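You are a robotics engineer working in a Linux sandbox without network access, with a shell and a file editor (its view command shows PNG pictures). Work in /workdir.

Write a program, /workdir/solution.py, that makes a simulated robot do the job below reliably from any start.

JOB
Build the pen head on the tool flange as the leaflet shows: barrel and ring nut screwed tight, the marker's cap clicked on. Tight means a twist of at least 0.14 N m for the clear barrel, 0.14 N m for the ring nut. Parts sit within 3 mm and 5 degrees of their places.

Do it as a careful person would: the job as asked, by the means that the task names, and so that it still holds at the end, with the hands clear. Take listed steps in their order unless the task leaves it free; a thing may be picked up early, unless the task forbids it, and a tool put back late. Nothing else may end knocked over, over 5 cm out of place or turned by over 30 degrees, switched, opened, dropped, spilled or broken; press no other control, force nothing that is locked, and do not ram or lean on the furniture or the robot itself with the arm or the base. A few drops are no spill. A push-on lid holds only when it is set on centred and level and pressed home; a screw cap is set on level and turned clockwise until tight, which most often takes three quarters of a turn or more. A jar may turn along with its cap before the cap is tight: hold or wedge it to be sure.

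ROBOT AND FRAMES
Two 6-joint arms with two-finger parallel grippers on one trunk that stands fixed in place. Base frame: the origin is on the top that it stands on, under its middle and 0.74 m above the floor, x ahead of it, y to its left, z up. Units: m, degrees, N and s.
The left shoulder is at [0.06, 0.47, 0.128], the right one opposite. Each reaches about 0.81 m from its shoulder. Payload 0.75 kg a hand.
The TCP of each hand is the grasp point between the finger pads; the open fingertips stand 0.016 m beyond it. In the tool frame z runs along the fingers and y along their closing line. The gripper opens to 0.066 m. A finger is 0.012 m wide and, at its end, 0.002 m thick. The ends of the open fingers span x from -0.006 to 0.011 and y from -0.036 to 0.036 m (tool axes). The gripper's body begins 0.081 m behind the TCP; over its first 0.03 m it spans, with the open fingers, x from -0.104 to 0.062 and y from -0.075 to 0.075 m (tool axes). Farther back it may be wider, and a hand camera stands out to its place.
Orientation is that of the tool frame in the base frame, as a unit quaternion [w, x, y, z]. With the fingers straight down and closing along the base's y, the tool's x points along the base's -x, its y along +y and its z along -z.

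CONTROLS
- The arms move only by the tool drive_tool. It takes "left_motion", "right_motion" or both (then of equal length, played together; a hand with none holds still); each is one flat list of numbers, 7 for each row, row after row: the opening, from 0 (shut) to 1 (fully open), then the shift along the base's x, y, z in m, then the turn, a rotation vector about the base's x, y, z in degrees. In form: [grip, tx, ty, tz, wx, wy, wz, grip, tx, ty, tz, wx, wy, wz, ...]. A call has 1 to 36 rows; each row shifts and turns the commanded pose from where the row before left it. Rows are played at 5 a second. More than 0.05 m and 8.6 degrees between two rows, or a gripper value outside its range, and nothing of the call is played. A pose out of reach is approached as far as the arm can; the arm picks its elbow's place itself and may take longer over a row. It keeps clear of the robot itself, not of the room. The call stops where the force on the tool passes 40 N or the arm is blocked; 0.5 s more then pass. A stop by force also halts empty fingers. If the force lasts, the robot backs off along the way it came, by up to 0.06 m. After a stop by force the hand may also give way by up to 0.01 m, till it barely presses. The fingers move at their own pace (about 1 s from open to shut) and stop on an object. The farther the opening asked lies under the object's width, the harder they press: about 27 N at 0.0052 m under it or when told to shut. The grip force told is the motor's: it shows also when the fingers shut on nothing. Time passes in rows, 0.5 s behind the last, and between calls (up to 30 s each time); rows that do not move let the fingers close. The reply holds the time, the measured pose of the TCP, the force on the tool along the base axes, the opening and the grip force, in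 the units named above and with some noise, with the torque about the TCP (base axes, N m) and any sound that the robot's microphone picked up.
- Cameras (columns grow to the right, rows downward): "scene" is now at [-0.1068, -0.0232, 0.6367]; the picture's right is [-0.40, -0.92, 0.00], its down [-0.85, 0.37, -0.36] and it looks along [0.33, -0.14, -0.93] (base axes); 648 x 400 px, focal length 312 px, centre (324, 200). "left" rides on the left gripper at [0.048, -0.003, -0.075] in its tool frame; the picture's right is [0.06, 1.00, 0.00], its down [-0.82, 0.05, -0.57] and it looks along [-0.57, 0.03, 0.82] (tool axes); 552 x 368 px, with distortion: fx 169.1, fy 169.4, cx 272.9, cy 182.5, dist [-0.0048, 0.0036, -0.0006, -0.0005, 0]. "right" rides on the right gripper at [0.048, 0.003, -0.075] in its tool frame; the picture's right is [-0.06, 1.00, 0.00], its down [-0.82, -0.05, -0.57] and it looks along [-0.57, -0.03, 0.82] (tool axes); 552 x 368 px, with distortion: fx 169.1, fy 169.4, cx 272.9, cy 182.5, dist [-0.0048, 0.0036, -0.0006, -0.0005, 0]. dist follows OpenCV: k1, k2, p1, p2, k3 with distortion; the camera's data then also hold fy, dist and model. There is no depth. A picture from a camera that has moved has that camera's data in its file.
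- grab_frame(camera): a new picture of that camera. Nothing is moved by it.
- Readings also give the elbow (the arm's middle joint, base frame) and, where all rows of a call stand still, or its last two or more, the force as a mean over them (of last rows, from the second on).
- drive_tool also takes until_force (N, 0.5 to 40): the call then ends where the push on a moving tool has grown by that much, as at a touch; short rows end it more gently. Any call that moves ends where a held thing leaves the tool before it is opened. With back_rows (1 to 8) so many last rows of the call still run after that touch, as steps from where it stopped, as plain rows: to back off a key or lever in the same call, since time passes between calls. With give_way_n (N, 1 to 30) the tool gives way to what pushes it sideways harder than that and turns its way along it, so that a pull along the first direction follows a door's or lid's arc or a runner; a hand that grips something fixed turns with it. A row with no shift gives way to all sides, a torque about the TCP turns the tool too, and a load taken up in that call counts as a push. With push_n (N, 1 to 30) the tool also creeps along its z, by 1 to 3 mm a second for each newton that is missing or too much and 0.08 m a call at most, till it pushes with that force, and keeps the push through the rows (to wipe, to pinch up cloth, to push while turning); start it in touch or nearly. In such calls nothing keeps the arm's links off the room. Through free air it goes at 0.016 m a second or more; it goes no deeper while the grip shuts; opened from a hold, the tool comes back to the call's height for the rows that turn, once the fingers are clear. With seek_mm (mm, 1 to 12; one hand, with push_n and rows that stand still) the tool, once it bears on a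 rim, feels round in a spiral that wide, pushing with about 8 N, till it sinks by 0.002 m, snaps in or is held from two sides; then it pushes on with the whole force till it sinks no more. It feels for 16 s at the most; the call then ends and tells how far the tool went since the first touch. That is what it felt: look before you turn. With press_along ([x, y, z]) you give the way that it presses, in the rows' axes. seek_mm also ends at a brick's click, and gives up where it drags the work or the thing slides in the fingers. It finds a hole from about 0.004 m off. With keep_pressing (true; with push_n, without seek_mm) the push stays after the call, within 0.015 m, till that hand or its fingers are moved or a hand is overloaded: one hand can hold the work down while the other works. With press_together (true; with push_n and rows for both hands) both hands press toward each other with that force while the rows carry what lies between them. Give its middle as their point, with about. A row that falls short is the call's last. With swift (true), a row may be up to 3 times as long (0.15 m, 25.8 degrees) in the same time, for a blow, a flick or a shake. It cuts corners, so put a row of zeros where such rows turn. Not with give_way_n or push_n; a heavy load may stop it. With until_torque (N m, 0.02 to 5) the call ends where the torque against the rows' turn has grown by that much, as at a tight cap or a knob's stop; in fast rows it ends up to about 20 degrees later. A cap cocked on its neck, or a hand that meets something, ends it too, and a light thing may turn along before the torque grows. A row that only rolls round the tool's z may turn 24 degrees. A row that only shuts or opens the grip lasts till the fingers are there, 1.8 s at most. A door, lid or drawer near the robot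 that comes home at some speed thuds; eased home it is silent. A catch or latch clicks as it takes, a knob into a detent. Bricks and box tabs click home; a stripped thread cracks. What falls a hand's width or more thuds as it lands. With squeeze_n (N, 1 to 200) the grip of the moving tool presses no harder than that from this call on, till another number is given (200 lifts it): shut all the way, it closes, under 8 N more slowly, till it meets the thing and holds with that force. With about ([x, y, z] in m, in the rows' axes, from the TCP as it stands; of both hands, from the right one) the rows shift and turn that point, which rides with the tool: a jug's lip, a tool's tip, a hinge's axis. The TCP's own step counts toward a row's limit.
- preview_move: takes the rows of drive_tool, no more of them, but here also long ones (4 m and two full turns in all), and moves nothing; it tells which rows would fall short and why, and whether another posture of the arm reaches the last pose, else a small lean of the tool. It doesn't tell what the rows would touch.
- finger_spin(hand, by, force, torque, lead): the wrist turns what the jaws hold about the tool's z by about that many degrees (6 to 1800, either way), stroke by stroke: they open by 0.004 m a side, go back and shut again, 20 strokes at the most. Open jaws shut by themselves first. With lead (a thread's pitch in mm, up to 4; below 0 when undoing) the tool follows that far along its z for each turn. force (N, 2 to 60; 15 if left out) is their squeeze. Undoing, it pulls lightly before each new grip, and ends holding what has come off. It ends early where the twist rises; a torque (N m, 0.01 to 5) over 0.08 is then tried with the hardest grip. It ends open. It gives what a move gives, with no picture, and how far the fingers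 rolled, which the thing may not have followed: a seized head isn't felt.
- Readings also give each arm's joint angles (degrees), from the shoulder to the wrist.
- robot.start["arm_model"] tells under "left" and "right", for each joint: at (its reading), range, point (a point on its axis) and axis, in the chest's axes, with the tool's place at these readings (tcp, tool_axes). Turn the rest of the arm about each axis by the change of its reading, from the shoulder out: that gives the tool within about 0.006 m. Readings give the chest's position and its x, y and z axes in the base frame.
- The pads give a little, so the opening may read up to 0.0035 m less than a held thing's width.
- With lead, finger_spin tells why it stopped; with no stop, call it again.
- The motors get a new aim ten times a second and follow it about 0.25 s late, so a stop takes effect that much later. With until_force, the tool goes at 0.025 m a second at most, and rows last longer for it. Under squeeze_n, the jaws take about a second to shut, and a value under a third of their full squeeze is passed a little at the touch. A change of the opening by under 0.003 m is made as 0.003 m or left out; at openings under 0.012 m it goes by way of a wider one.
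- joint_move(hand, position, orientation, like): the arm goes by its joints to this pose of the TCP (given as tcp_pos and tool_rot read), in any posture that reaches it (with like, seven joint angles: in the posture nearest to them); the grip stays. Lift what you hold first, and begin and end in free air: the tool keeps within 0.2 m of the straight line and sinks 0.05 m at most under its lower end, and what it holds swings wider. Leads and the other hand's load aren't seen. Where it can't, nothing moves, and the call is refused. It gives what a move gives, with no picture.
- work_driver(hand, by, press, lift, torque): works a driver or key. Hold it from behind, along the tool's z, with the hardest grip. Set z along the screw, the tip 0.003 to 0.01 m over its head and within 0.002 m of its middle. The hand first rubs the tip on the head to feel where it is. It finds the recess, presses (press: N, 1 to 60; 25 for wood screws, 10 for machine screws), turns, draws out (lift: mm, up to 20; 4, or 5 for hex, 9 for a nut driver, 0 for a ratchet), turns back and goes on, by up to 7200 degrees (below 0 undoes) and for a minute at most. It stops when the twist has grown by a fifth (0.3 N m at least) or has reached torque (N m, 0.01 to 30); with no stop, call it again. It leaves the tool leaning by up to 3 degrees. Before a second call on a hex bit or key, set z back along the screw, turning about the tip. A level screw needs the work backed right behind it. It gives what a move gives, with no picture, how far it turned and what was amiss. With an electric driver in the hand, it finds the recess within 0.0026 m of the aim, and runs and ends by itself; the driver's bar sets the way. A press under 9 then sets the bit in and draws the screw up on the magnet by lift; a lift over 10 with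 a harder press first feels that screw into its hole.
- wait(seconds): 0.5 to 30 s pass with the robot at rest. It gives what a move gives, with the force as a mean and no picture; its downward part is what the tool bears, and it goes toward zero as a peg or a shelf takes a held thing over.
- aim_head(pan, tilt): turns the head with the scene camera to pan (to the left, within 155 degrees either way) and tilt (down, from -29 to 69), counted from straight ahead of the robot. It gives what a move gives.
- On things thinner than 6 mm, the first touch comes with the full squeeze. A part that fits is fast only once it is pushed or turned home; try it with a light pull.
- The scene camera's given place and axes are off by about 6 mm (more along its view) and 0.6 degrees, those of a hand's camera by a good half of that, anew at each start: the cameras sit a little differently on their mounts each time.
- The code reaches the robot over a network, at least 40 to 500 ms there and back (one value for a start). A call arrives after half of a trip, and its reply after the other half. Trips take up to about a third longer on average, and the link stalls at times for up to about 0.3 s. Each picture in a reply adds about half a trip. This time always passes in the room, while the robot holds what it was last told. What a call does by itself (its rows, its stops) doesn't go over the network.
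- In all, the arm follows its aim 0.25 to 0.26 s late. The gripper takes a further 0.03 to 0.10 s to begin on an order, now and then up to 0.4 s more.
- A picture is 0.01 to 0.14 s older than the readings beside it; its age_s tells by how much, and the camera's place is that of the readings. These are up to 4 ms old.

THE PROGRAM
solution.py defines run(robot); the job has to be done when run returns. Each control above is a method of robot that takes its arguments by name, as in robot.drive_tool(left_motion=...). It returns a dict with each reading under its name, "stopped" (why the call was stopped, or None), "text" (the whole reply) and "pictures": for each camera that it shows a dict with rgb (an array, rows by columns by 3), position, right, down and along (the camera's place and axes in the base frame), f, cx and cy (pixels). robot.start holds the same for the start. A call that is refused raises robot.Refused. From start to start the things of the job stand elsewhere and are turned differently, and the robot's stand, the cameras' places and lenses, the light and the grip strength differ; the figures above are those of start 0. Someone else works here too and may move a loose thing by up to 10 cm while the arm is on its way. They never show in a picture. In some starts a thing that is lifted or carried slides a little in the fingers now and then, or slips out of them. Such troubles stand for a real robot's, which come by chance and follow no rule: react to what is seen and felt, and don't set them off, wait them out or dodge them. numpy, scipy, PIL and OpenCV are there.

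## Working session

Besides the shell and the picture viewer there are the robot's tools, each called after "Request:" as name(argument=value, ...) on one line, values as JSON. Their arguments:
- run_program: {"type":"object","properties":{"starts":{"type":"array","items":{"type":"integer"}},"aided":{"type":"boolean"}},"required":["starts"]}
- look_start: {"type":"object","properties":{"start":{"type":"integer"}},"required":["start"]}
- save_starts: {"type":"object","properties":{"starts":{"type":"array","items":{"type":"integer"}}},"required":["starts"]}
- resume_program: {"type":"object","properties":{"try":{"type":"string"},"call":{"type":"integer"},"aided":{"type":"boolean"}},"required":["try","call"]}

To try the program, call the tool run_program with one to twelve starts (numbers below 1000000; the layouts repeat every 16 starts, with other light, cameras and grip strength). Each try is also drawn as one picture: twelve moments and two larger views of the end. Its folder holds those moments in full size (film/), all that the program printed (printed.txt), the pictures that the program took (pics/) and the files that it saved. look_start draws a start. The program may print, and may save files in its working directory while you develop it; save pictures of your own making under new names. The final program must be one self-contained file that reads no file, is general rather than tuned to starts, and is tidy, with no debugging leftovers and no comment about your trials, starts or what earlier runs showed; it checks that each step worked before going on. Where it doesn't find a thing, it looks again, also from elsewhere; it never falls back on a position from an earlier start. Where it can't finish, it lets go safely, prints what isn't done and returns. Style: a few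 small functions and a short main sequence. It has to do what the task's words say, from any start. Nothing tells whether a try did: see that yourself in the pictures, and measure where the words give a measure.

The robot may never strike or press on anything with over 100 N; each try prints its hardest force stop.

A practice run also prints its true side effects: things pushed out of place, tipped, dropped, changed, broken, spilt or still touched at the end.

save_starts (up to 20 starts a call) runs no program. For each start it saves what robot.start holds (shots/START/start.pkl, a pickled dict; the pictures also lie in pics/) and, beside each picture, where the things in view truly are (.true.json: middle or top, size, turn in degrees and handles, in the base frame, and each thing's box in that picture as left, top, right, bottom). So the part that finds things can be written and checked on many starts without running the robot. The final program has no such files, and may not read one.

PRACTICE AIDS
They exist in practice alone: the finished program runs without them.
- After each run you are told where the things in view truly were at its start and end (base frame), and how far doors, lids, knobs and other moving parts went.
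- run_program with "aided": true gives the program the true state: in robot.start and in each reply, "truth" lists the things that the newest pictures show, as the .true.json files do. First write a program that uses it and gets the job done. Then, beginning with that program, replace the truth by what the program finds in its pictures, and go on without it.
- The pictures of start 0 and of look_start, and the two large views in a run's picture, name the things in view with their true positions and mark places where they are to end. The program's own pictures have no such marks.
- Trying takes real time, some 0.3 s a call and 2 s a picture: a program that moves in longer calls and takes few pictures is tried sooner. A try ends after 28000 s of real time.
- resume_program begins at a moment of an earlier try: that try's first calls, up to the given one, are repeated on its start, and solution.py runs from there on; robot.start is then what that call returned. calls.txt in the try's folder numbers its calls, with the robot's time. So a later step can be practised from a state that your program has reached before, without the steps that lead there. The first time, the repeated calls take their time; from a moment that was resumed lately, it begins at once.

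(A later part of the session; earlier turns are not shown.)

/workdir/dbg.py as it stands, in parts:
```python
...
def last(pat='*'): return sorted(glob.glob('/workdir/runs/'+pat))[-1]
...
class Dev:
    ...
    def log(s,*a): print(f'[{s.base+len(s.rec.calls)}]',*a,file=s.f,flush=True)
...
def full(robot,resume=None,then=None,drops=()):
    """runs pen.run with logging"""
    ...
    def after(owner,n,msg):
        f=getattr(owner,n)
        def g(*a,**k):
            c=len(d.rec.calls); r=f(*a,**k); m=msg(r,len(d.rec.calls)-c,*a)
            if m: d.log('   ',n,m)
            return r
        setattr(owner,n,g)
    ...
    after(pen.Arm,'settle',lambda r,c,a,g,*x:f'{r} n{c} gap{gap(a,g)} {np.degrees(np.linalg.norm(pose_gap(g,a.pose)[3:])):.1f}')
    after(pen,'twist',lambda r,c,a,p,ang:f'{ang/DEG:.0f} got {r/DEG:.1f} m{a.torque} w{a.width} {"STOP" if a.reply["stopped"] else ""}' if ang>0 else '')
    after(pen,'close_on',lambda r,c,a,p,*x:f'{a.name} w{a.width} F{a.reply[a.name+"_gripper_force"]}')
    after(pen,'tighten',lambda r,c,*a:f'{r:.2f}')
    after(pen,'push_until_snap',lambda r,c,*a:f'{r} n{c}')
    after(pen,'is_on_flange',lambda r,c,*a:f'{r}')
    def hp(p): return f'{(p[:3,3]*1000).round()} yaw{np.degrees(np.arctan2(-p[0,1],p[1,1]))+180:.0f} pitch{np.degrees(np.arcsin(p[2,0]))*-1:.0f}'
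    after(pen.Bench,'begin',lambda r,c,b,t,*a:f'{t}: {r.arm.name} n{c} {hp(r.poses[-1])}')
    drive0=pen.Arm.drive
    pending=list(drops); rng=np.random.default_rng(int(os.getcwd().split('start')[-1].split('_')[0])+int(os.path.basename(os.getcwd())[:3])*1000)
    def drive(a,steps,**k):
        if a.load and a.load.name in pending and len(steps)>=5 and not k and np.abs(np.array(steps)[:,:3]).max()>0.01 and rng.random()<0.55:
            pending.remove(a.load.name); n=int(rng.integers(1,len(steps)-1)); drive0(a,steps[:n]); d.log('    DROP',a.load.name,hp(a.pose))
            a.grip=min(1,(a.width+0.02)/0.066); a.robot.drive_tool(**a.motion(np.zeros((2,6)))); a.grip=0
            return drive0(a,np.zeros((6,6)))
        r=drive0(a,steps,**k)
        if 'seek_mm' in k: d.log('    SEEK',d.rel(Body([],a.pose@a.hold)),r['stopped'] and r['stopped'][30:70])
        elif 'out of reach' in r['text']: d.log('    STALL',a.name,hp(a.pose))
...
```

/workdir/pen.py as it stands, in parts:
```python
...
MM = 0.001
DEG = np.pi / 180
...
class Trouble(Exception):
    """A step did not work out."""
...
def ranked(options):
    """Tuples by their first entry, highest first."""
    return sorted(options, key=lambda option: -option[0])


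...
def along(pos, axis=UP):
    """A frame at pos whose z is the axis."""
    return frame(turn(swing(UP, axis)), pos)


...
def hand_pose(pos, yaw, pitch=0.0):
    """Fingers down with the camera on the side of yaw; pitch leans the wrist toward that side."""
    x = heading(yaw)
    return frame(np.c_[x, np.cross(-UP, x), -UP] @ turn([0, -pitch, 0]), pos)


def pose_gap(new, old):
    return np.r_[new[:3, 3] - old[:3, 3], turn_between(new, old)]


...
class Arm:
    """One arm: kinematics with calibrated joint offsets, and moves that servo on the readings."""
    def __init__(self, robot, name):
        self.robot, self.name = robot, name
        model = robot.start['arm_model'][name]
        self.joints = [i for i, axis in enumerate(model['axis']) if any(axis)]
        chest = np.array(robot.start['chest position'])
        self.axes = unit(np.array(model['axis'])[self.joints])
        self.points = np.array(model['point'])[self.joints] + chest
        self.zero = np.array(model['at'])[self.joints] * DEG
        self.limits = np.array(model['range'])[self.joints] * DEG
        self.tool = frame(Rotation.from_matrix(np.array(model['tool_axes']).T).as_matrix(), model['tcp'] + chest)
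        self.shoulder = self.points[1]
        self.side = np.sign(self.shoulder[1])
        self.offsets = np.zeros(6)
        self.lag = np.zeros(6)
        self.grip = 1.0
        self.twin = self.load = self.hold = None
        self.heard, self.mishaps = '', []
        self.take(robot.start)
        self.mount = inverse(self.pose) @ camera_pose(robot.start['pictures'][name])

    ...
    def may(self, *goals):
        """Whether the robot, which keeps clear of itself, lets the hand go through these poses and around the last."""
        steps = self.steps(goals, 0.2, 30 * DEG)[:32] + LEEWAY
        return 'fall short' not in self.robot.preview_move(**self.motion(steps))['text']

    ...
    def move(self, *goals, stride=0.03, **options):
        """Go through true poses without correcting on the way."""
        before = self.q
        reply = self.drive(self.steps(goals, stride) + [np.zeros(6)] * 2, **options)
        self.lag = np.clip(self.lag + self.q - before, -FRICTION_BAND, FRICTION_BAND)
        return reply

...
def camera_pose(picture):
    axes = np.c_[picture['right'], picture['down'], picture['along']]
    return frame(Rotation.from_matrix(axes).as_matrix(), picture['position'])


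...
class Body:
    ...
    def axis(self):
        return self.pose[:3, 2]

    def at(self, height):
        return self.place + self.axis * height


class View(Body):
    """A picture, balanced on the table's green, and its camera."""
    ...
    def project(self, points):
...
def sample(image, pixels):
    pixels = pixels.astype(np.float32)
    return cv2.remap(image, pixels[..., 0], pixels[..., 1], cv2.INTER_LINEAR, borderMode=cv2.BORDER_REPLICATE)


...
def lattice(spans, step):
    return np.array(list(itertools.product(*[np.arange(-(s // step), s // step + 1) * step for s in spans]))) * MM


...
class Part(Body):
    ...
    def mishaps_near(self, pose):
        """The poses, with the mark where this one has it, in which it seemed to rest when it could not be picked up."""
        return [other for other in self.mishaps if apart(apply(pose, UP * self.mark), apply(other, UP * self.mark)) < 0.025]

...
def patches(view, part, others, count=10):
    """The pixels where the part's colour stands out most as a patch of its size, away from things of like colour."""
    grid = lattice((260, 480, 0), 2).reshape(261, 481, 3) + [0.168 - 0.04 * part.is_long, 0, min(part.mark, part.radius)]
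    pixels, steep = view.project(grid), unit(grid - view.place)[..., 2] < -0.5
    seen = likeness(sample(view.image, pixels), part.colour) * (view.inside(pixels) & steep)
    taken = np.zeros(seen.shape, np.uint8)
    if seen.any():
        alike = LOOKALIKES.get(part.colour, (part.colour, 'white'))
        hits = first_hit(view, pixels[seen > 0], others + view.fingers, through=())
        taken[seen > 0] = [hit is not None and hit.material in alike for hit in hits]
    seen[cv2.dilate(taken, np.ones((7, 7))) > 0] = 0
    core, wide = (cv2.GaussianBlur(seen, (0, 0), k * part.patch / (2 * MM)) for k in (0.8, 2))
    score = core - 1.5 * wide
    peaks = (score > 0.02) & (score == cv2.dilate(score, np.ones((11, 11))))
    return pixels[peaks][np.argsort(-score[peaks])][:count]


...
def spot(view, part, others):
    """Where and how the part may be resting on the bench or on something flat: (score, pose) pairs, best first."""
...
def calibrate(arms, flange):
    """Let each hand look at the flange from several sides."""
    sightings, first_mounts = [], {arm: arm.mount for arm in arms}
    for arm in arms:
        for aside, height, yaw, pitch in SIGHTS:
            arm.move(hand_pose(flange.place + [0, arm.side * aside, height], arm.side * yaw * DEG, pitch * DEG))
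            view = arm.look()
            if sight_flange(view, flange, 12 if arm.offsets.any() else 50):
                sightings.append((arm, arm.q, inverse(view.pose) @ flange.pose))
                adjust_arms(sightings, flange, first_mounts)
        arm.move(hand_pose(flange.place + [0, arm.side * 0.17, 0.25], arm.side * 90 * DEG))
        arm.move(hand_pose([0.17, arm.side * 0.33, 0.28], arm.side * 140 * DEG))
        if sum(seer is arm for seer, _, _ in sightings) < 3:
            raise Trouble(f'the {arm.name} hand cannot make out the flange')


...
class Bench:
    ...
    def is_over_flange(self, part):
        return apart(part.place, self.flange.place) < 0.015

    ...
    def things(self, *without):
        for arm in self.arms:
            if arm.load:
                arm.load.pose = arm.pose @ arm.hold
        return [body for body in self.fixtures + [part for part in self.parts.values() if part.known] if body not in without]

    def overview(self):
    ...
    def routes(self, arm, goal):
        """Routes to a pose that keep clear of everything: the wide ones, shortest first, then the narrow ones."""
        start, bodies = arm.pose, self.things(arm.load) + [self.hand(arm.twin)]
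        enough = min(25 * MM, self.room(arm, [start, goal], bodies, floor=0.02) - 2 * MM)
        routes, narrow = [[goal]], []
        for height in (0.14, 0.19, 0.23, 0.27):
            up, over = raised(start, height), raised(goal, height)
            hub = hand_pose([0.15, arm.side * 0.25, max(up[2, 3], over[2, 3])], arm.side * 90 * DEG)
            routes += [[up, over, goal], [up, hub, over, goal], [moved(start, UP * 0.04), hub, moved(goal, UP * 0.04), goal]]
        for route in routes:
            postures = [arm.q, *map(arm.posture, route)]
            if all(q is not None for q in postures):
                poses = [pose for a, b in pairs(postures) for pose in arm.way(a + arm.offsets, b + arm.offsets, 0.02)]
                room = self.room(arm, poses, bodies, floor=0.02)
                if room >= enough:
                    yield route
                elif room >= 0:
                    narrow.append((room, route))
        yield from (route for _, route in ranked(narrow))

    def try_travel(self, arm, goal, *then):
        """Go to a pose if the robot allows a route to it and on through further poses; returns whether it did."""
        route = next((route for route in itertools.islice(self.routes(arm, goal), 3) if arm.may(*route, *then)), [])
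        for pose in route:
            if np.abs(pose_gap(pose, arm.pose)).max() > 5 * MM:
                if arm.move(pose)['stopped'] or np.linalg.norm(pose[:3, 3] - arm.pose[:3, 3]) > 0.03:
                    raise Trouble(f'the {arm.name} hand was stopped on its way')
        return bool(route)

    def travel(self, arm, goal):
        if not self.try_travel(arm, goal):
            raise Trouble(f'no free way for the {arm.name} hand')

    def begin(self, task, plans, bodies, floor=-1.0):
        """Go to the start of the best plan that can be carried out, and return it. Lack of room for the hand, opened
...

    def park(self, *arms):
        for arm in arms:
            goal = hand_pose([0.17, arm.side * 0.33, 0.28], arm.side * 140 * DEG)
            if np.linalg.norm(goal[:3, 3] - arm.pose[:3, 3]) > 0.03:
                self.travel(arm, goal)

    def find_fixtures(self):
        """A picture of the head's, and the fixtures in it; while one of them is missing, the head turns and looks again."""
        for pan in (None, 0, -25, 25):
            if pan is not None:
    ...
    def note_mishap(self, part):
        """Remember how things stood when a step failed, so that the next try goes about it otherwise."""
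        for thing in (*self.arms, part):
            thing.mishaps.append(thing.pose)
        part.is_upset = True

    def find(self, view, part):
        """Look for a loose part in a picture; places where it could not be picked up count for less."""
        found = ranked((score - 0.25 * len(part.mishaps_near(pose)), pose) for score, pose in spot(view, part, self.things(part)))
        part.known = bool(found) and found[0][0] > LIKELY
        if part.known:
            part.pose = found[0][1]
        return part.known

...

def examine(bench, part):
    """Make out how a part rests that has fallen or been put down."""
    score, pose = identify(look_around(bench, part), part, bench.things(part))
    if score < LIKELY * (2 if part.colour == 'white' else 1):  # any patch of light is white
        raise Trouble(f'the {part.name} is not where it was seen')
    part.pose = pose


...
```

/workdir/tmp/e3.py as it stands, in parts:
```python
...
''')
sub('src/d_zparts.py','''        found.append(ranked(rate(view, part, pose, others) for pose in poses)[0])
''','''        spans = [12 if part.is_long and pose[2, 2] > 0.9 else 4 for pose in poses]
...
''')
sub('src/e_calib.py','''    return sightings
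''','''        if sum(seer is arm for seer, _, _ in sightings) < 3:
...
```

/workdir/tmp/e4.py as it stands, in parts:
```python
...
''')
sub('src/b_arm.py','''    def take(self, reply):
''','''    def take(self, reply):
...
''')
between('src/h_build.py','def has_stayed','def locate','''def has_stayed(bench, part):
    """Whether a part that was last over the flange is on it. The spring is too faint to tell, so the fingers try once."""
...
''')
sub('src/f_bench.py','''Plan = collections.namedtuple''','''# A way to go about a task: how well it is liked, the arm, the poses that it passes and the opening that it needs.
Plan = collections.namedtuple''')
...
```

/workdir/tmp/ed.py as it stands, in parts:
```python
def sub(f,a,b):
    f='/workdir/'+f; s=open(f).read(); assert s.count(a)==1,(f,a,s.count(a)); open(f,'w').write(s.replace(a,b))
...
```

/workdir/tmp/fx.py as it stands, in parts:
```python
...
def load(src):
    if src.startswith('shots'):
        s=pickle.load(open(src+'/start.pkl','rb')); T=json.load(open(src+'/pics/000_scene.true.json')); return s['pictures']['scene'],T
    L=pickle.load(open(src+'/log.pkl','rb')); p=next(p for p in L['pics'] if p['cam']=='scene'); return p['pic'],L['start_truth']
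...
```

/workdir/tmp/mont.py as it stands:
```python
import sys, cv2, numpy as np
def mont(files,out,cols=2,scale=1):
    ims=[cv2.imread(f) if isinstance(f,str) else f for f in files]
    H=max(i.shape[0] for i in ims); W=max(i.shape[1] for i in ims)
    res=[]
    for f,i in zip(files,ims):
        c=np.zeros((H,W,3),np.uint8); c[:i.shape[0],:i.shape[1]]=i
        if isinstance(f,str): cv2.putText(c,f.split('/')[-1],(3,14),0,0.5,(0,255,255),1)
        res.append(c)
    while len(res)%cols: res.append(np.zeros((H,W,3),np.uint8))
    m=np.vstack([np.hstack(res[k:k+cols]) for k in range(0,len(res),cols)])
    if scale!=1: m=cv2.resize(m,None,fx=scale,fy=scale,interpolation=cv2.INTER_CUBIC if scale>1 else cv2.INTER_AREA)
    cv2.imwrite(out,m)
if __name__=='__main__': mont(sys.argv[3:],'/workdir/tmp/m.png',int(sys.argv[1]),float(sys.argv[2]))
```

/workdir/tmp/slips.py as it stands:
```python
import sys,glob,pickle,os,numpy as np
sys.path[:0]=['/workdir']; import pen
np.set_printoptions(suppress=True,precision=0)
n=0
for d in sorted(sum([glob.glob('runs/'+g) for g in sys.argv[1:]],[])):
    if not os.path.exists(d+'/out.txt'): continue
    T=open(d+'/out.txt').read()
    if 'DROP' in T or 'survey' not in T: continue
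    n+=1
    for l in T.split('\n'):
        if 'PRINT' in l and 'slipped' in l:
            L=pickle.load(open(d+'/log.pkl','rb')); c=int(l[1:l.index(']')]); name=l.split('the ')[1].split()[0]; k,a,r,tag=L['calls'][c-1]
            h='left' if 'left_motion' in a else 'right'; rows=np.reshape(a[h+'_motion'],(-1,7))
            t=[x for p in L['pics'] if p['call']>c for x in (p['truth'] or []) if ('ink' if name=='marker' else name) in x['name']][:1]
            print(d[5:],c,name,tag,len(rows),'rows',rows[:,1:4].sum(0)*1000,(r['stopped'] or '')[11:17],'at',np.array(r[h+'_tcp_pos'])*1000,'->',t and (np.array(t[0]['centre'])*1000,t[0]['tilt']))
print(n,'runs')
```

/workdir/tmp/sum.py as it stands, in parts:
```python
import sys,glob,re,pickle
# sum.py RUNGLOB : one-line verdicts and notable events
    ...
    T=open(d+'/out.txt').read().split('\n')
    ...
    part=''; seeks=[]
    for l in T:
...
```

```bash
cd /workdir && python tmp/slips.py '0[2-5]*' 2>&1 | tail -30 | cut -c1-200; grep -E 'DROP|PRINT|find spring|examine|begin|close_on|EVENT|STALL' runs/056_start647/out.txt | tail -48 | uniq -f1 | cut -c1-130; sed -n '/^\[122\]/,/^\[175\]/p' runs/056_start647/out.txt | cut -c1-140
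```

```text
020_start4 132 plunger set_in 5 rows [ 0.  1. 68.] row 5  at [141. 169. 143.] -> (array([108., 172.,  11.]), 90)
026_start1 109 plunger set_in 5 rows [-0. -0. 67.] row 5  at [146. 141. 140.] -> (array([39., 58., 11.]), 90)
026_start1 193 plunger put_down 20 rows [-40.  -6. -11.] row 14 at [ 87. 259.  65.] -> (array([108., 292.,  11.]), 90)
026_start1 453 plunger set_in 11 rows [ 108. -239.   27.] row 7  at [ 86. 110.  92.] -> (array([ 20., 163.,  11.]), 90)
026_start9 437 bush set_in 11 rows [ -17. -268.   -6.] row 11 at [120. -25. 235.] -> (array([117., -30., 122.]), 0)
027_start11 406 bush put_down 16 rows [  37. -168.  -11.] row 9  at [  -0. -186.   73.] -> (array([  -6., -157.,   13.]), 64)
027_start14 170 barrel pick 3 rows [ 2. -1. 12.] row 3  at [ 99. 149.  49.] -> (array([ 95., 157.,  17.]), 92)
029_start21 101 plunger pick 20 rows [50. 40. 90.] row 7  at [ 53. 239. 109.] -> (array([ 36., 276.,  11.]), 90)
039_start103 104 plunger set_in 5 rows [ 0. -0. 67.] row 1  at [ -47. -199.   82.] -> (array([ -17., -192.,   11.]), 90)
039_start107 115 plunger set_in 13 rows [  72. -290.   29.] row 4  at [ 71. 161.  85.] -> (array([ 57., 221.,  12.]), 0)
045_start230 64 spring pass_gate 8 rows [0. 0. 0.]  at [119.  17.  79.] -> (array([101., 201.,  12.]), 0)
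045_start231 68 spring pass_gate 8 rows [0. 0. 0.]  at [124. -26.  95.] -> (array([189.,  60.,   8.]), 90)
045_start231 364 barrel pick 3 rows [-0.  1. 12.] row 1  at [ 44. 167.  52.] -> (array([ 37., 158.,  17.]), 92)
049_start606 439 bush set_in 9 rows [181.  -5.  90.] row 4  at [  49. -240.  184.] -> (array([ -42., -255.,    8.]), 180)
71 runs
[498]     find spring [-52.4 -26.1  20.3] ax[ 0.  57.3] T[ -66.3 -222.     8. ] t90
[501]     begin look at the spring: right n3 [ 73. -60.  79.] yaw270 pitch25
[506]     begin look at the spring: right n4 [ 86. -42.  79.] yaw0 pitch25
[511] PRINT Setback: the spring is not where it was seen.
[514]     find spring NOT FOUND
[523]     find spring [-216.2 -303.2    8.1] ax[ 0.  57.3] T[ -66.3 -222.     8. ] t90
[528]     begin look at the spring: right n3 [ -79. -327.   67.] yaw330 pitch25
[531]     begin look at the spring: right n2 [ -75. -286.   98.] yaw60 pitch25
[534]     examine spring n9 [-220.6 -333.9    8.1] ax[ 0.  57.3] z0.00 T[ -66.3 -222.     8. ] t90
[537]     begin take the spring: right n3 [ -97. -346.   19.] yaw90 pitch45
[538] PRINT Setback: the spring is no longer where it was seen.
[545]     find spring NOT FOUND
[548]     find spring [-215.2   58.8    8.1] ax[ 0.  57.3] T[ -66.3 -222.     8. ] t90
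[552]     begin look at the spring: left n2 [-89. 106. 135.] yaw90 pitch25
[557]     begin look at the spring: left n4 [ -5.  87. 174.] yaw30 pitch25
[560]     examine spring n10 [-218.4   13.7   -0. ] ax[0. 0.] z1.00 T[ -66.3 -210.    -4. ] t90
[564]     begin take the spring: right n4 [-100.  -23.   21.] yaw50 pitch-35
[567]     begin take the spring: right n2 [-103.   -7.   22.] yaw0 pitch-30
[570] PRINT Setback: the spring is no longer where it was seen.
[572] PRINT Setback: no free way for the right hand.
[588]     STALL right [-147.  -40.  227.] yaw357 pitch-28
[589]     STALL right [-147.  -40.  227.] yaw358 pitch-28
[590]     STALL right [-147.  -40.  228.] yaw358 pitch-28
[591] PRINT Setback: no free way for the right hand.
[595]     STALL right [-144.  -44.  238.] yaw358 pitch-28
[597]     STALL right [-143.  -46.  238.] yaw359 pitch-28
[598] PRINT Setback: no free way for the right hand.
[601]     STALL right [-142.  -48.  242.] yaw358 pitch-27
[603]     STALL right [-141.  -49.  244.] yaw359 pitch-28
[605]     STALL right [-141.  -48.  244.] yaw359 pitch-28
[606]     STALL right [-141.  -49.  243.] yaw359 pitch-28
[607] PRINT Setback: no free way for the right hand.
[610]     STALL right [-139.  -53.  250.] yaw359 pitch-28
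[610] PRINT Setback: no free way for the right hand.
[616] PRINT Stopped: no free way for the right hand.
[616] PRINT Not fitted: spring, plunger, barrel, marker, bush, nut, cap
[122]     begin put the spring down: right n4 [  48. -240.   20.] yaw180 pitch50
[130]     glide True n8 gap[ 0.9 -0.9 -0.5] f[-2.6, -3.5, 12.7] foot 14.4
[136]     glide True n5 gap[ 0.2 -0.3 -0.4] f[0.3, -0.3, -3.3]
[136] locate  spring
[139]     find nut [-115.2  -95.2    0.1] ax[0. 0.] T[-114.3  -95.    -0.1] t0
[139]     find barrel [-109.8  234.3   18.5] ax[ 33.7 -46.3] T[-110.7  232.4   18.7] t92
[139]     find bush [47.7 80.8  0.1] ax[0. 0.] T[46.7 81.  -0.1] t0
[139]     find plunger [-165.3 -174.7   -0. ] ax[0. 0.] T[-162.3 -173.    -0.1] t0
[139]     find spring [ -77.6 -218.2    8.1] ax[49.6 28.6] T[ -76.7 -216.     8. ] t90
[142]     begin look at the spring: right n3 [  59. -283.   98.] yaw270 pitch25
[145]     begin look at the spring: right n2 [  16. -246.   98.] yaw180 pitch25
[148]     identify 0.61
[148]     examine spring n9 [ -80.6 -210.     8.1] ax[57.3  0. ] z0.00 T[ -78.3 -210.     8. ] t90
[148] pick  spring
[151]     begin take the spring: right n3 [  55. -241.   19.] yaw0 pitch10
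[152]   fit5 spring s0.65 [ -81.2 -208.4    7.5] ax[57.3 -1.2] T[ -78.3 -209.7    8. ] t90
[154]     begin take the spring: right n2 [  54. -239.   19.] yaw359 pitch10
[155]     settle True n1 gap[ 0.   0.3 -0. ] 0.2
[156]   TROUBLE in pick : the spring is no longer where it was seen
[156] PRINT Setback: the spring is no longer where it was seen.
[156] back_off 
[171]     glide True n14 gap[-1.6 -0.  -0.9] f[1.0, -0.5, -2.9]
[174]     glide True n0 gap[0. 0. 0.] f[0.8, 0.3, -1.0]
[174] MARK pre_spring_174
[174] locate  spring
[175]     find nut [-115.2  -95.2    0.1] ax[0. 0.] T[-114.3  -95.    -0.1] t0
```

```bash
cd /workdir && cat > tmp/edge.py <<'E'
import sys; sys.path[:0]=['/workdir']
from dbg import *
ims=[]
for run in ('056_start647','056_start640','055_start606','055_start601'):
    r=last(run); L=pickle.load(open(r+'/log.pkl','rb')); b,_=pickle.load(open(r+'/ck_pre_spring.pkl','rb'))
    ps=[p for p in L['pics'] if p['cam']=='scene']; p=next((p for p in ps if p['call']==175),ps[1]) if '647' in run else ps[1]
    v=View(p['pic'],camera_pose(p['pic'])@b.head_mount)
    g=lattice((300,560,0),2).reshape(301,561,3)+[0.15,0,0]; im=np.clip(sample(v.image,v.project(g)),0,255).astype(np.uint8)[::-1,::-1,::-1].copy()
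    for x in (-0.1,-0.08,-0.06): cv2.line(im,(0,int((0.45-x)/0.002)),(30,int((0.45-x)/0.002)),(0,0,255),1); cv2.line(im,(360,int((0.45-x)/0.002)),(380,int((0.45-x)/0.002)),(0,0,255),1)
    ims.append(cv2.resize(im,None,fx=1.4,fy=1.4))
cv2.imwrite('tmp/m.png',np.vstack([np.hstack(ims[:2]),np.hstack(ims[2:])]))
E
python tmp/edge.py
```

```text
(no output)
```

View /workdir/tmp/m.png

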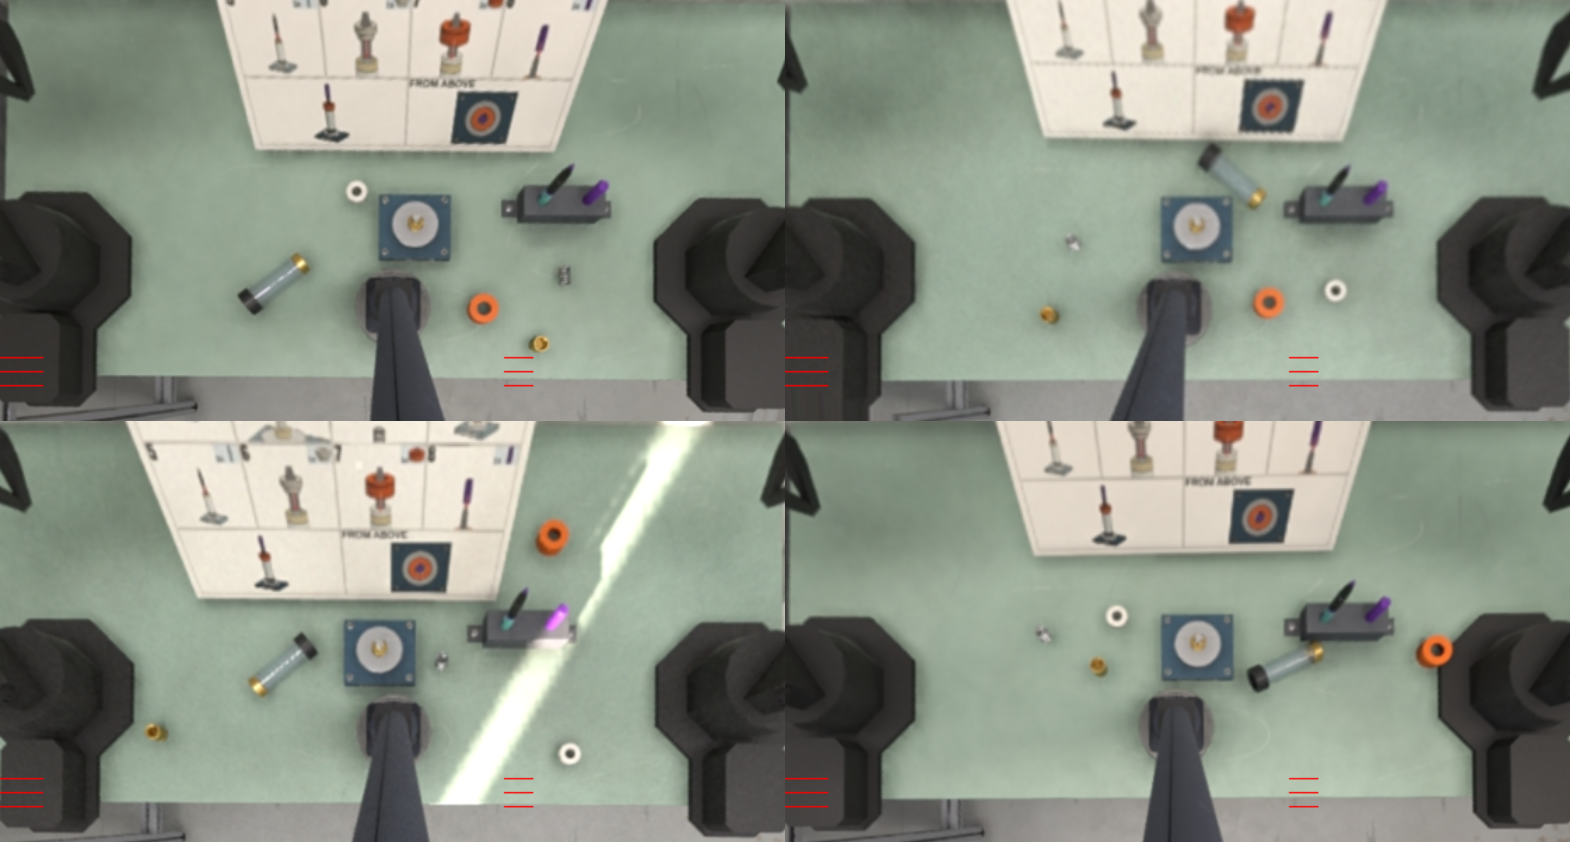

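```bash
cd /workdir && python - <<'E'
import sys; sys.path.insert(0,'tmp')
from ed import *
sub('src/d_zparts.py',"grid = lattice((260, 480, 0), 2).reshape(261, 481, 3) + [0.168 - 0.04 * part.is_long, 0, min(part.mark, part.radius)]",
 "grid = lattice((250, 480, 0), 2).reshape(251, 481, 3) + [0.175 - 0.05 * part.is_long, 0, min(part.mark, part.radius)]")
sub('src/f_bench.py',"found = ranked((score - 0.25 * len(part.mishaps_near(pose)), pose) for score, pose in spot(view, part, self.things(part)))",
 "found = ranked((score * 0.75 ** len(part.mishaps_near(pose)), pose) for score, pose in spot(view, part, self.things(part)))")
sub('src/f_bench.py',"""        for thing in (*self.arms, part):
            thing.mishaps.append(thing.pose)
""","""        for thing in self.arms + (part,) * bool(part.known or self.is_over_flange(part)):
            thing.mishaps.append(thing.pose)
""")
sub('src/f_bench.py',"""        for thing in self.arms + (part,) * bool(part.known or self.is_over_flange(part)):
            thing.mishaps.append(thing.pose)
""","""        for arm in self.arms:
            arm.mishaps.append(arm.pose)
        if part.known or self.is_over_flange(part):
            part.mishaps.append(part.pose)
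""")
sub('src/h_build.py',"""        examine(bench, part)
    part.is_upset = False
""","""        examine(bench, part)
    if part.name == 'spring' and part.axis[2] < -0.5:  # its ends are alike
        part.pose = along(part.at(part.length), -part.axis)
    part.is_upset = False
""")
sub('src/f_bench.py',"""        for height in (0.14, 0.19, 0.23, 0.27):
""","""        for height in (0.1, 0.14, 0.19, 0.23, 0.27)[0 if arm.load else 1:]:  # a load is carried low, in case it falls
""")
sub('src/f_bench.py',"""        route = next((route for route in itertools.islice(self.routes(arm, goal), 3) if arm.may(*route, *then)), [])
        for pose in route:
            if np.abs(pose_gap(pose, arm.pose)).max() > 5 * MM:
""","""        routes = itertools.islice(self.routes(arm, goal), 6 if arm.load else 3)
        route = next((route for route in routes if arm.may(*route, *then)), [])
        for pose in route:
            arm.trail.append(pose)
            if np.abs(pose_gap(pose, arm.pose)).max() > 5 * MM:
""")
sub('src/f_bench.py',"""    def travel(self, arm, goal):
        if not self.try_travel(arm, goal):
            raise Trouble(f'no free way for the {arm.name} hand')

""","")
sub('src/f_bench.py',"""    def park(self, *arms):
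        for arm in arms:
            goal = hand_pose([0.17, arm.side * 0.33, 0.28], arm.side * 140 * DEG)
            if np.linalg.norm(goal[:3, 3] - arm.pose[:3, 3]) > 0.03:
                self.travel(arm, goal)
""","""    def park(self, *arms):
        \"\"\"Bring hands out of the way; one that has no free route first goes back the way that it came.\"\"\"
        for arm in arms:
            while np.linalg.norm(arm.home[:3, 3] - arm.pose[:3, 3]) > 0.03 and not self.try_travel(arm, arm.home):
                if not arm.trail:
                    raise Trouble(f'no free way for the {arm.name} hand')
                arm.move(arm.trail.pop(), stride=15 * MM)
            arm.trail = []
""")
sub('src/b_arm.py',"""        self.heard, self.mishaps = '', []
""","""        self.heard, self.mishaps, self.trail = '', [], []
""")
sub('src/b_arm.py',"""        self.offsets = np.zeros(6)
""","""        self.home = hand_pose([0.17, self.side * 0.33, 0.28], self.side * 140 * DEG)
        self.offsets = np.zeros(6)
""")
sub('src/e_calib.py',"arm.move(hand_pose([0.17, arm.side * 0.33, 0.28], arm.side * 140 * DEG))","arm.move(arm.home)")
sub('dbg.py',"    drive0=pen.Arm.drive\n","""    after(pen.Bench,'try_travel',lambda r,c,b,a,*x:f'{a.load.name} route '+' '.join(str((p[:3,3]*1000).round().astype(int)) for p in a.trail[-4:]) if r and a.load else '')
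    drive0=pen.Arm.drive
""")
E
sh build.sh; grep -n 'travel(' pen.py | cut -c1-140; cat > solution.py <<'E'
import sys; sys.path[:0]=['/workdir','/workdir/tmp']
import dbg
def run(robot): dbg.full(robot, drops='spring plunger bush'.split())
E
```

```text
913:    def try_travel(self, arm, goal, *then):
933:            if rated and self.try_travel(arm, *poses):
945:            while np.linalg.norm(arm.home[:3, 3] - arm.pose[:3, 3]) > 0.03 and not self.try_travel(arm, arm.home):
1011:                if self.try_travel(arm, pose) and self.find(arm.look(), part):
```

Request:
run_program(starts=[647,648,649,650,651,652,653,654], aided=true)

```text
start 647: the program ran to its end; ended at 1168 s after 853 calls; force stops 0; side effects: none; picture: runs/057_start647/film.png
truly, at the start (base frame, m): long spring middle [0.19, -0.111, 0.012], turned 101.0 degrees; brass plunger middle [-0.045, -0.203, 0.012], turned -53.0 degrees; purple ink marker middle [0.147, -0.2, 0.068], turned -90.0 degrees; guide bush middle [0.164, 0.051, 0.008], turned 138.0 degrees; clear barrel middle [0.036, 0.162, 0.017], turned -52.0 degrees; ring nut middle [0.003, -0.125, 0.01], turned 60.0 degrees; purple marker cap middle [0.148, -0.26, 0.057], turned -90.0 degrees; leaflet middle [0.323, -0.016, 0.133], turned -90.0 degrees
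truly, at the end (base frame, m): long spring middle [0.116, -0.029, 0.044], turned 66.0 degrees; brass plunger middle [0.117, -0.029, 0.068], turned -18.0 degrees; purple ink marker middle [0.117, -0.029, 0.126], turned -136.0 degrees; clear barrel middle [0.117, -0.03, 0.072], turned 71.0 degrees; ring nut middle [0.117, -0.03, 0.125], turned 23.0 degrees; purple marker cap middle [0.119, -0.029, 0.179], turned -90.0 degrees; leaflet middle [0.323, -0.016, 0.133], turned -90.0 degrees; light switch rocker middle [0.435, -0.63, 0.403], turned to 7.0 degrees (shut -7.0, open 7.0)
truly, parts that move: light switch rocker turns from -7 (shut) to 7 (open) degrees: 7 at the start, 7 to 7 on the way, 7 at the end
The pen head is built.

start 648: the program ran to its end; ended at 1855 s after 1152 calls; force stops 0; side effects: none; picture: runs/057_start648/film.png
truly, at the start (base frame, m): long spring middle [0.077, -0.105, 0.012], turned 62.0 degrees; brass plunger middle [-0.033, 0.165, 0.012], turned 55.0 degrees; purple ink marker middle [0.147, -0.15, 0.068], turned -90.0 degrees; guide bush middle [0.189, -0.186, 0.008], turned -14.0 degrees; clear barrel middle [0.19, 0.008, 0.017], turned -97.0 degrees; ring nut middle [0.185, 0.135, 0.01], turned 21.0 degrees; purple marker cap middle [0.148, -0.21, 0.057], turned -90.0 degrees; leaflet middle [0.344, 0.049, 0.133], turned -92.0 degrees
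truly, at the end (base frame, m): long spring middle [0.117, 0.02, 0.044], turned -128.0 degrees; brass plunger middle [0.117, 0.02, 0.068], turned -137.0 degrees; purple ink marker middle [0.117, 0.02, 0.126], turned -136.0 degrees; clear barrel middle [0.117, 0.02, 0.072], turned -156.0 degrees; ring nut middle [0.117, 0.02, 0.125], turned 60.0 degrees; purple marker cap middle [0.118, 0.02, 0.179], turned -90.0 degrees; leaflet middle [0.344, 0.049, 0.133], turned -92.0 degrees; light switch rocker middle [0.435, -0.58, 0.403], turned to 7.0 degrees (shut -7.0, open 7.0)
truly, parts that move: light switch rocker turns from -7 (shut) to 7 (open) degrees: 7 at the start, 7 to 7 on the way, 7 at the end
The pen head is built.

start 649: the program ran to its end; ended at 2139 s after 4102 calls; force stops 0; side effects: none; picture: runs/057_start649/film.png
truly, at the start (base frame, m): long spring middle [0.135, 0.184, 0.012], turned -130.0 degrees; brass plunger middle [0.088, 0.107, 0.012], turned 111.0 degrees; purple ink marker middle [0.147, -0.2, 0.068], turned -90.0 degrees; guide bush middle [0.158, 0.081, 0.008], turned 36.0 degrees; clear barrel middle [0.088, -0.15, 0.017], turned -65.0 degrees; ring nut middle [0.108, -0.358, 0.01], turned 6.0 degrees; purple marker cap middle [0.148, -0.26, 0.057], turned -90.0 degrees; leaflet middle [0.348, -0.01, 0.133], turned -89.0 degrees
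truly, at the end (base frame, m): long spring middle [0.116, -0.03, 0.044], turned -100.0 degrees; brass plunger middle [0.118, -0.03, 0.068], turned 164.0 degrees; purple ink marker middle [0.117, -0.03, 0.126], turned -137.0 degrees; clear barrel middle [0.117, -0.03, 0.072], turned -76.0 degrees; ring nut middle [0.117, -0.03, 0.125], turned 140.0 degrees; purple marker cap middle [0.118, -0.03, 0.179], turned -90.0 degrees; leaflet middle [0.348, -0.01, 0.133], turned -89.0 degrees; light switch rocker middle [0.435, -0.63, 0.403], turned to 7.0 degrees (shut -7.0, open 7.0)
truly, parts that move: light switch rocker turns from -7 (shut) to 7 (open) degrees: 7 at the start, 7 to 7 on the way, 7 at the end
The pen head is built.

start 650: the program ran to its end; ended at 1206 s after 807 calls; force stops 0; side effects: none; picture: runs/057_start650/film.png
truly, at the start (base frame, m): long spring middle [0.033, 0.201, 0.012], turned -143.0 degrees; brass plunger middle [0.081, -0.203, 0.012], turned 161.0 degrees; purple ink marker middle [0.147, -0.2, 0.068], turned -90.0 degrees; guide bush middle [0.205, 0.042, 0.008], turned -88.0 degrees; clear barrel middle [0.105, 0.096, 0.017], turned -65.0 degrees; ring nut middle [0.205, -0.326, 0.01], turned -41.0 degrees; purple marker cap middle [0.148, -0.26, 0.057], turned -90.0 degrees; leaflet middle [0.345, -0.027, 0.133], turned -91.0 degrees
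truly, at the end (base frame, m): long spring middle [0.117, -0.03, 0.044], turned -129.0 degrees; brass plunger middle [0.117, -0.03, 0.068], turned 44.0 degrees; purple ink marker middle [0.117, -0.03, 0.126], turned -131.0 degrees; clear barrel middle [0.117, -0.03, 0.072], turned 73.0 degrees; ring nut middle [0.117, -0.03, 0.125], turned -68.0 degrees; purple marker cap middle [0.118, -0.03, 0.179], turned -89.0 degrees; leaflet middle [0.345, -0.027, 0.133], turned -91.0 degrees; light switch rocker middle [0.435, -0.63, 0.403], turned to 7.0 degrees (shut -7.0, open 7.0)
truly, parts that move: light switch rocker turns from -7 (shut) to 7 (open) degrees: 7 at the start, 7 to 7 on the way, 7 at the end
The pen head is built.

start 651: the program ran to its end; ended at 2126 s after 1443 calls; force stops 2, the hardest at 40 N; side effects: none; picture: runs/057_start651/film.png
truly, at the start (base frame, m): long spring middle [0.023, 0.102, 0.012], turned 55.0 degrees; brass plunger middle [0.048, 0.261, 0.012], turned -1.0 degrees; purple ink marker middle [0.147, -0.2, 0.068], turned -90.0 degrees; guide bush middle [-0.028, -0.084, 0.008], turned -31.0 degrees; clear barrel middle [0.111, 0.109, 0.017], turned 160.0 degrees; ring nut middle [0.053, -0.167, 0.01], turned 40.0 degrees; purple marker cap middle [0.148, -0.26, 0.057], turned -90.0 degrees; leaflet middle [0.339, -0.085, 0.133], turned -91.0 degrees
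truly, at the end (base frame, m): long spring middle [0.116, -0.03, 0.044], turned -32.0 degrees; brass plunger middle [0.118, -0.03, 0.068], turned 48.0 degrees; purple ink marker middle [0.117, -0.03, 0.126], turned -131.0 degrees; clear barrel middle [0.117, -0.03, 0.072], turned 169.0 degrees; ring nut middle [0.117, -0.03, 0.125], turned -22.0 degrees; purple marker cap middle [0.118, -0.03, 0.179], turned -90.0 degrees; leaflet middle [0.339, -0.085, 0.133], turned -91.0 degrees; light switch rocker middle [0.435, -0.63, 0.403], turned to 7.0 degrees (shut -7.0, open 7.0)
truly, parts that move: light switch rocker turns from -7 (shut) to 7 (open) degrees: 7 at the start, 7 to 7 on the way, 7 at the end
The pen head is built.

start 652: the program ran to its end; ended at 1108 s after 743 calls; force stops 0; side effects: none; picture: runs/057_start652/film.png
truly, at the start (base frame, m): long spring middle [0.103, 0.12, 0.012], turned 70.0 degrees; brass plunger middle [-0.037, 0.196, 0.012], turned -159.0 degrees; purple ink marker middle [0.147, -0.2, 0.068], turned -90.0 degrees; guide bush middle [0.066, -0.181, 0.008], turned -101.0 degrees; clear barrel middle [0.074, 0.207, 0.017], turned 46.0 degrees; ring nut middle [0.022, -0.096, 0.01], turned 87.0 degrees; purple marker cap middle [0.148, -0.26, 0.057], turned -90.0 degrees; leaflet middle [0.339, -0.045, 0.133], turned -91.0 degrees
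truly, at the end (base frame, m): long spring middle [0.117, -0.03, 0.044], turned 120.0 degrees; brass plunger middle [0.118, -0.03, 0.068], turned -102.0 degrees; purple ink marker middle [0.118, -0.03, 0.126], turned -130.0 degrees; clear barrel middle [0.117, -0.03, 0.072], turned 131.0 degrees; ring nut middle [0.117, -0.03, 0.125], turned 47.0 degrees; purple marker cap middle [0.119, -0.03, 0.179], turned -90.0 degrees; leaflet middle [0.339, -0.045, 0.133], turned -91.0 degrees; light switch rocker middle [0.435, -0.63, 0.403], turned to 7.0 degrees (shut -7.0, open 7.0)
truly, parts that move: light switch rocker turns from -7 (shut) to 7 (open) degrees: 7 at the start, 7 to 7 on the way, 7 at the end
The pen head is built.

start 653: the program ran to its end; ended at 1431 s after 969 calls; force stops 0; side effects: none; picture: runs/057_start653/film.png
truly, at the start (base frame, m): long spring middle [0.011, 0.16, 0.012], turned -117.0 degrees; brass plunger middle [0.014, 0.115, 0.012], turned -52.0 degrees; purple ink marker middle [0.147, -0.2, 0.068], turned -90.0 degrees; guide bush middle [0.264, -0.279, 0.008], turned 2.0 degrees; clear barrel middle [0.095, -0.117, 0.017], turned 156.0 degrees; ring nut middle [0.155, 0.076, 0.01], turned -43.0 degrees; purple marker cap middle [0.148, -0.26, 0.057], turned -90.0 degrees; leaflet middle [0.322, -0.003, 0.133], turned -91.0 degrees
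truly, at the end (base frame, m): long spring middle [0.117, -0.03, 0.044], turned -63.0 degrees; brass plunger middle [0.118, -0.03, 0.068], turned -64.0 degrees; purple ink marker middle [0.118, -0.03, 0.126], turned -118.0 degrees; clear barrel middle [0.117, -0.03, 0.072], turned -93.0 degrees; ring nut middle [0.117, -0.03, 0.125], turned -18.0 degrees; purple marker cap middle [0.119, -0.03, 0.179], turned -90.0 degrees; leaflet middle [0.322, -0.003, 0.133], turned -91.0 degrees; light switch rocker middle [0.435, -0.63, 0.403], turned to 7.0 degrees (shut -7.0, open 7.0)
truly, parts that move: light switch rocker turns from -7 (shut) to 7 (open) degrees: 7 at the start, 7 to 7 on the way, 7 at the end
The pen head is built.

start 654: the program ran to its end; ended at 1405 s after 997 calls; force stops 0; side effects: none; picture: runs/057_start654/film.png
truly, at the start (base frame, m): long spring middle [0.105, -0.066, 0.012], turned 74.0 degrees; brass plunger middle [0.002, 0.33, 0.012], turned -180.0 degrees; purple ink marker middle [0.147, -0.15, 0.068], turned -90.0 degrees; guide bush middle [-0.023, -0.243, 0.008], turned -23.0 degrees; clear barrel middle [0.095, 0.154, 0.017], turned 130.0 degrees; ring nut middle [0.278, -0.219, 0.01], turned 47.0 degrees; purple marker cap middle [0.148, -0.21, 0.057], turned -90.0 degrees
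truly, at the end (base frame, m): long spring middle [0.117, 0.02, 0.044], turned -7.0 degrees; brass plunger middle [0.117, 0.02, 0.068], turned 171.0 degrees; purple ink marker middle [0.118, 0.02, 0.126], turned -131.0 degrees; clear barrel middle [0.117, 0.02, 0.072], turned 12.0 degrees; ring nut middle [0.117, 0.02, 0.125], turned 136.0 degrees; purple marker cap middle [0.119, 0.02, 0.179], turned -91.0 degrees; leaflet middle [0.29, 0.067, 0.133], turned -90.0 degrees; light switch rocker middle [0.435, -0.58, 0.403], turned to 7.0 degrees (shut -7.0, open 7.0)
truly, parts that move: light switch rocker turns from -7 (shut) to 7 (open) degrees: 7 at the start, 7 to 7 on the way, 7 at the end
The pen head is built.
```

```bash
cd /workdir && cp pen.py solution.py && wc -l pen.py && python tmp/sum.py '057*' 14 | cut -c1-220 | head -120
```

```text
1610 pen.py
057_start647 BUILT [853] END real 844s cpu 146s seeks mar tight 0.48 0.25
      [119] DROP plunger [ -28. -185. 103.] yaw284 pitch1
      [121] PRINT Setback: the plunger slipped out of the fingers.
      [171] put_down right
      [533] DROP bush [159. 131. 167.] yaw101 pitch4
      [535] PRINT Setback: the bush slipped out of the fingers.
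057_start648 BUILT [1152] END real 1149s cpu 238s seeks tight 0.38 0.33
      [60] DROP spring [ 79. -89. 107.] yaw273 pitch1
      [62] PRINT Setback: the spring slipped out of the fingers.
      [165] DROP plunger [135. 141. 103.] yaw120 pitch0
      [167] PRINT Setback: the plunger slipped out of the fingers.
      [215] put_down left
      [275] put_down left
      [327] put_down left
      [377] put_down left
      [426] put_down left
      [441] PRINT Setback: the plunger does not get upright.
      [476] put_down left
057_start649 BUILT [4102] END real 2052s cpu 765s seeks spr mar tight 0.44 0.33
      [172] PRINT Setback: the barrel slipped out of the fingers.
      [1156] PRINT Setback: no room to take the nut.
      [1825] PRINT Setback: the right arm is in its own way.
      [2687] PRINT Setback: the right arm is in its own way.
      [2754] PRINT Setback: no room to take the nut.
      [2863] PRINT Setback: no room to take the nut.
      [2915] PRINT Setback: no room to take the nut.
      [2918] search nut
      [3866] put_down right
057_start650 BUILT [807] END real 874s cpu 158s seeks tight 0.37 0.25
      [56] DROP spring [69. 98. 85.] yaw116 pitch1
      [58] PRINT Setback: the spring slipped out of the fingers.
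      [155] PRINT Setback: the plunger slipped out of the fingers.
057_start651 BUILT [1443] END real 1399s cpu 376s seeks spr tight 0.29 0.40
      [63] DROP spring [ 88. 19. 104.] yaw172 pitch-10
      [65] PRINT Setback: the spring slipped out of the fingers.
      [94] PRINT Setback: the spring is no longer where it was seen.
      [136] PRINT Setback: the spring cannot be made out.
      [179] PRINT Setback: the spring is no longer where it was seen.
      [238] PRINT Setback: the spring slipped out of the fingers.
      [281] PRINT Setback: the spring is no longer where it was seen.
      [320] PRINT Setback: the spring slipped out of the fingers.
      [374] put_down left
      [424] put_down left
      [518] DROP plunger [ 63. 203. 80.] yaw102 pitch1
      [520] PRINT Setback: the plunger slipped out of the fingers.
      [566] put_down left
      [947] put_down right
057_start652 BUILT [743] END real 794s cpu 130s seeks tight 0.44 0.33
      [105] DROP plunger [ 92. 229. 106.] yaw84 pitch1
      [107] PRINT Setback: the plunger slipped out of the fingers.
      [153] put_down left
057_start653 BUILT [969] END real 986s cpu 200s seeks mar tight 0.37 0.41
      [57] DROP spring [ 30. 166. 105.] yaw82 pitch1
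      [59] PRINT Setback: the spring slipped out of the fingers.
      [169] DROP plunger [108. 205. 108.] yaw98 pitch2
      [171] PRINT Setback: the plunger slipped out of the fingers.
      [215] put_down left
      [266] put_down left
      [627] DROP bush [ 271. -282. 116.] yaw110 pitch-5
      [629] PRINT Setback: the bush slipped out of the fingers.
057_start654 BUILT [997] END real 989s cpu 206s seeks mar tight 0.46 0.33
      [108] DROP plunger [87. 87. 93.] yaw130 pitch0
      [110] PRINT Setback: the plunger slipped out of the fingers.
      [160] put_down left
      [212] put_down left
      [594] DROP bush [ 141. -190. 234.] yaw257 pitch0
      [596] PRINT Setback: the bush slipped out of the fingers.
      [611] PRINT Setback: the bush is not where it was seen.
      [658] PRINT Setback: the fingers missed the bush.
```

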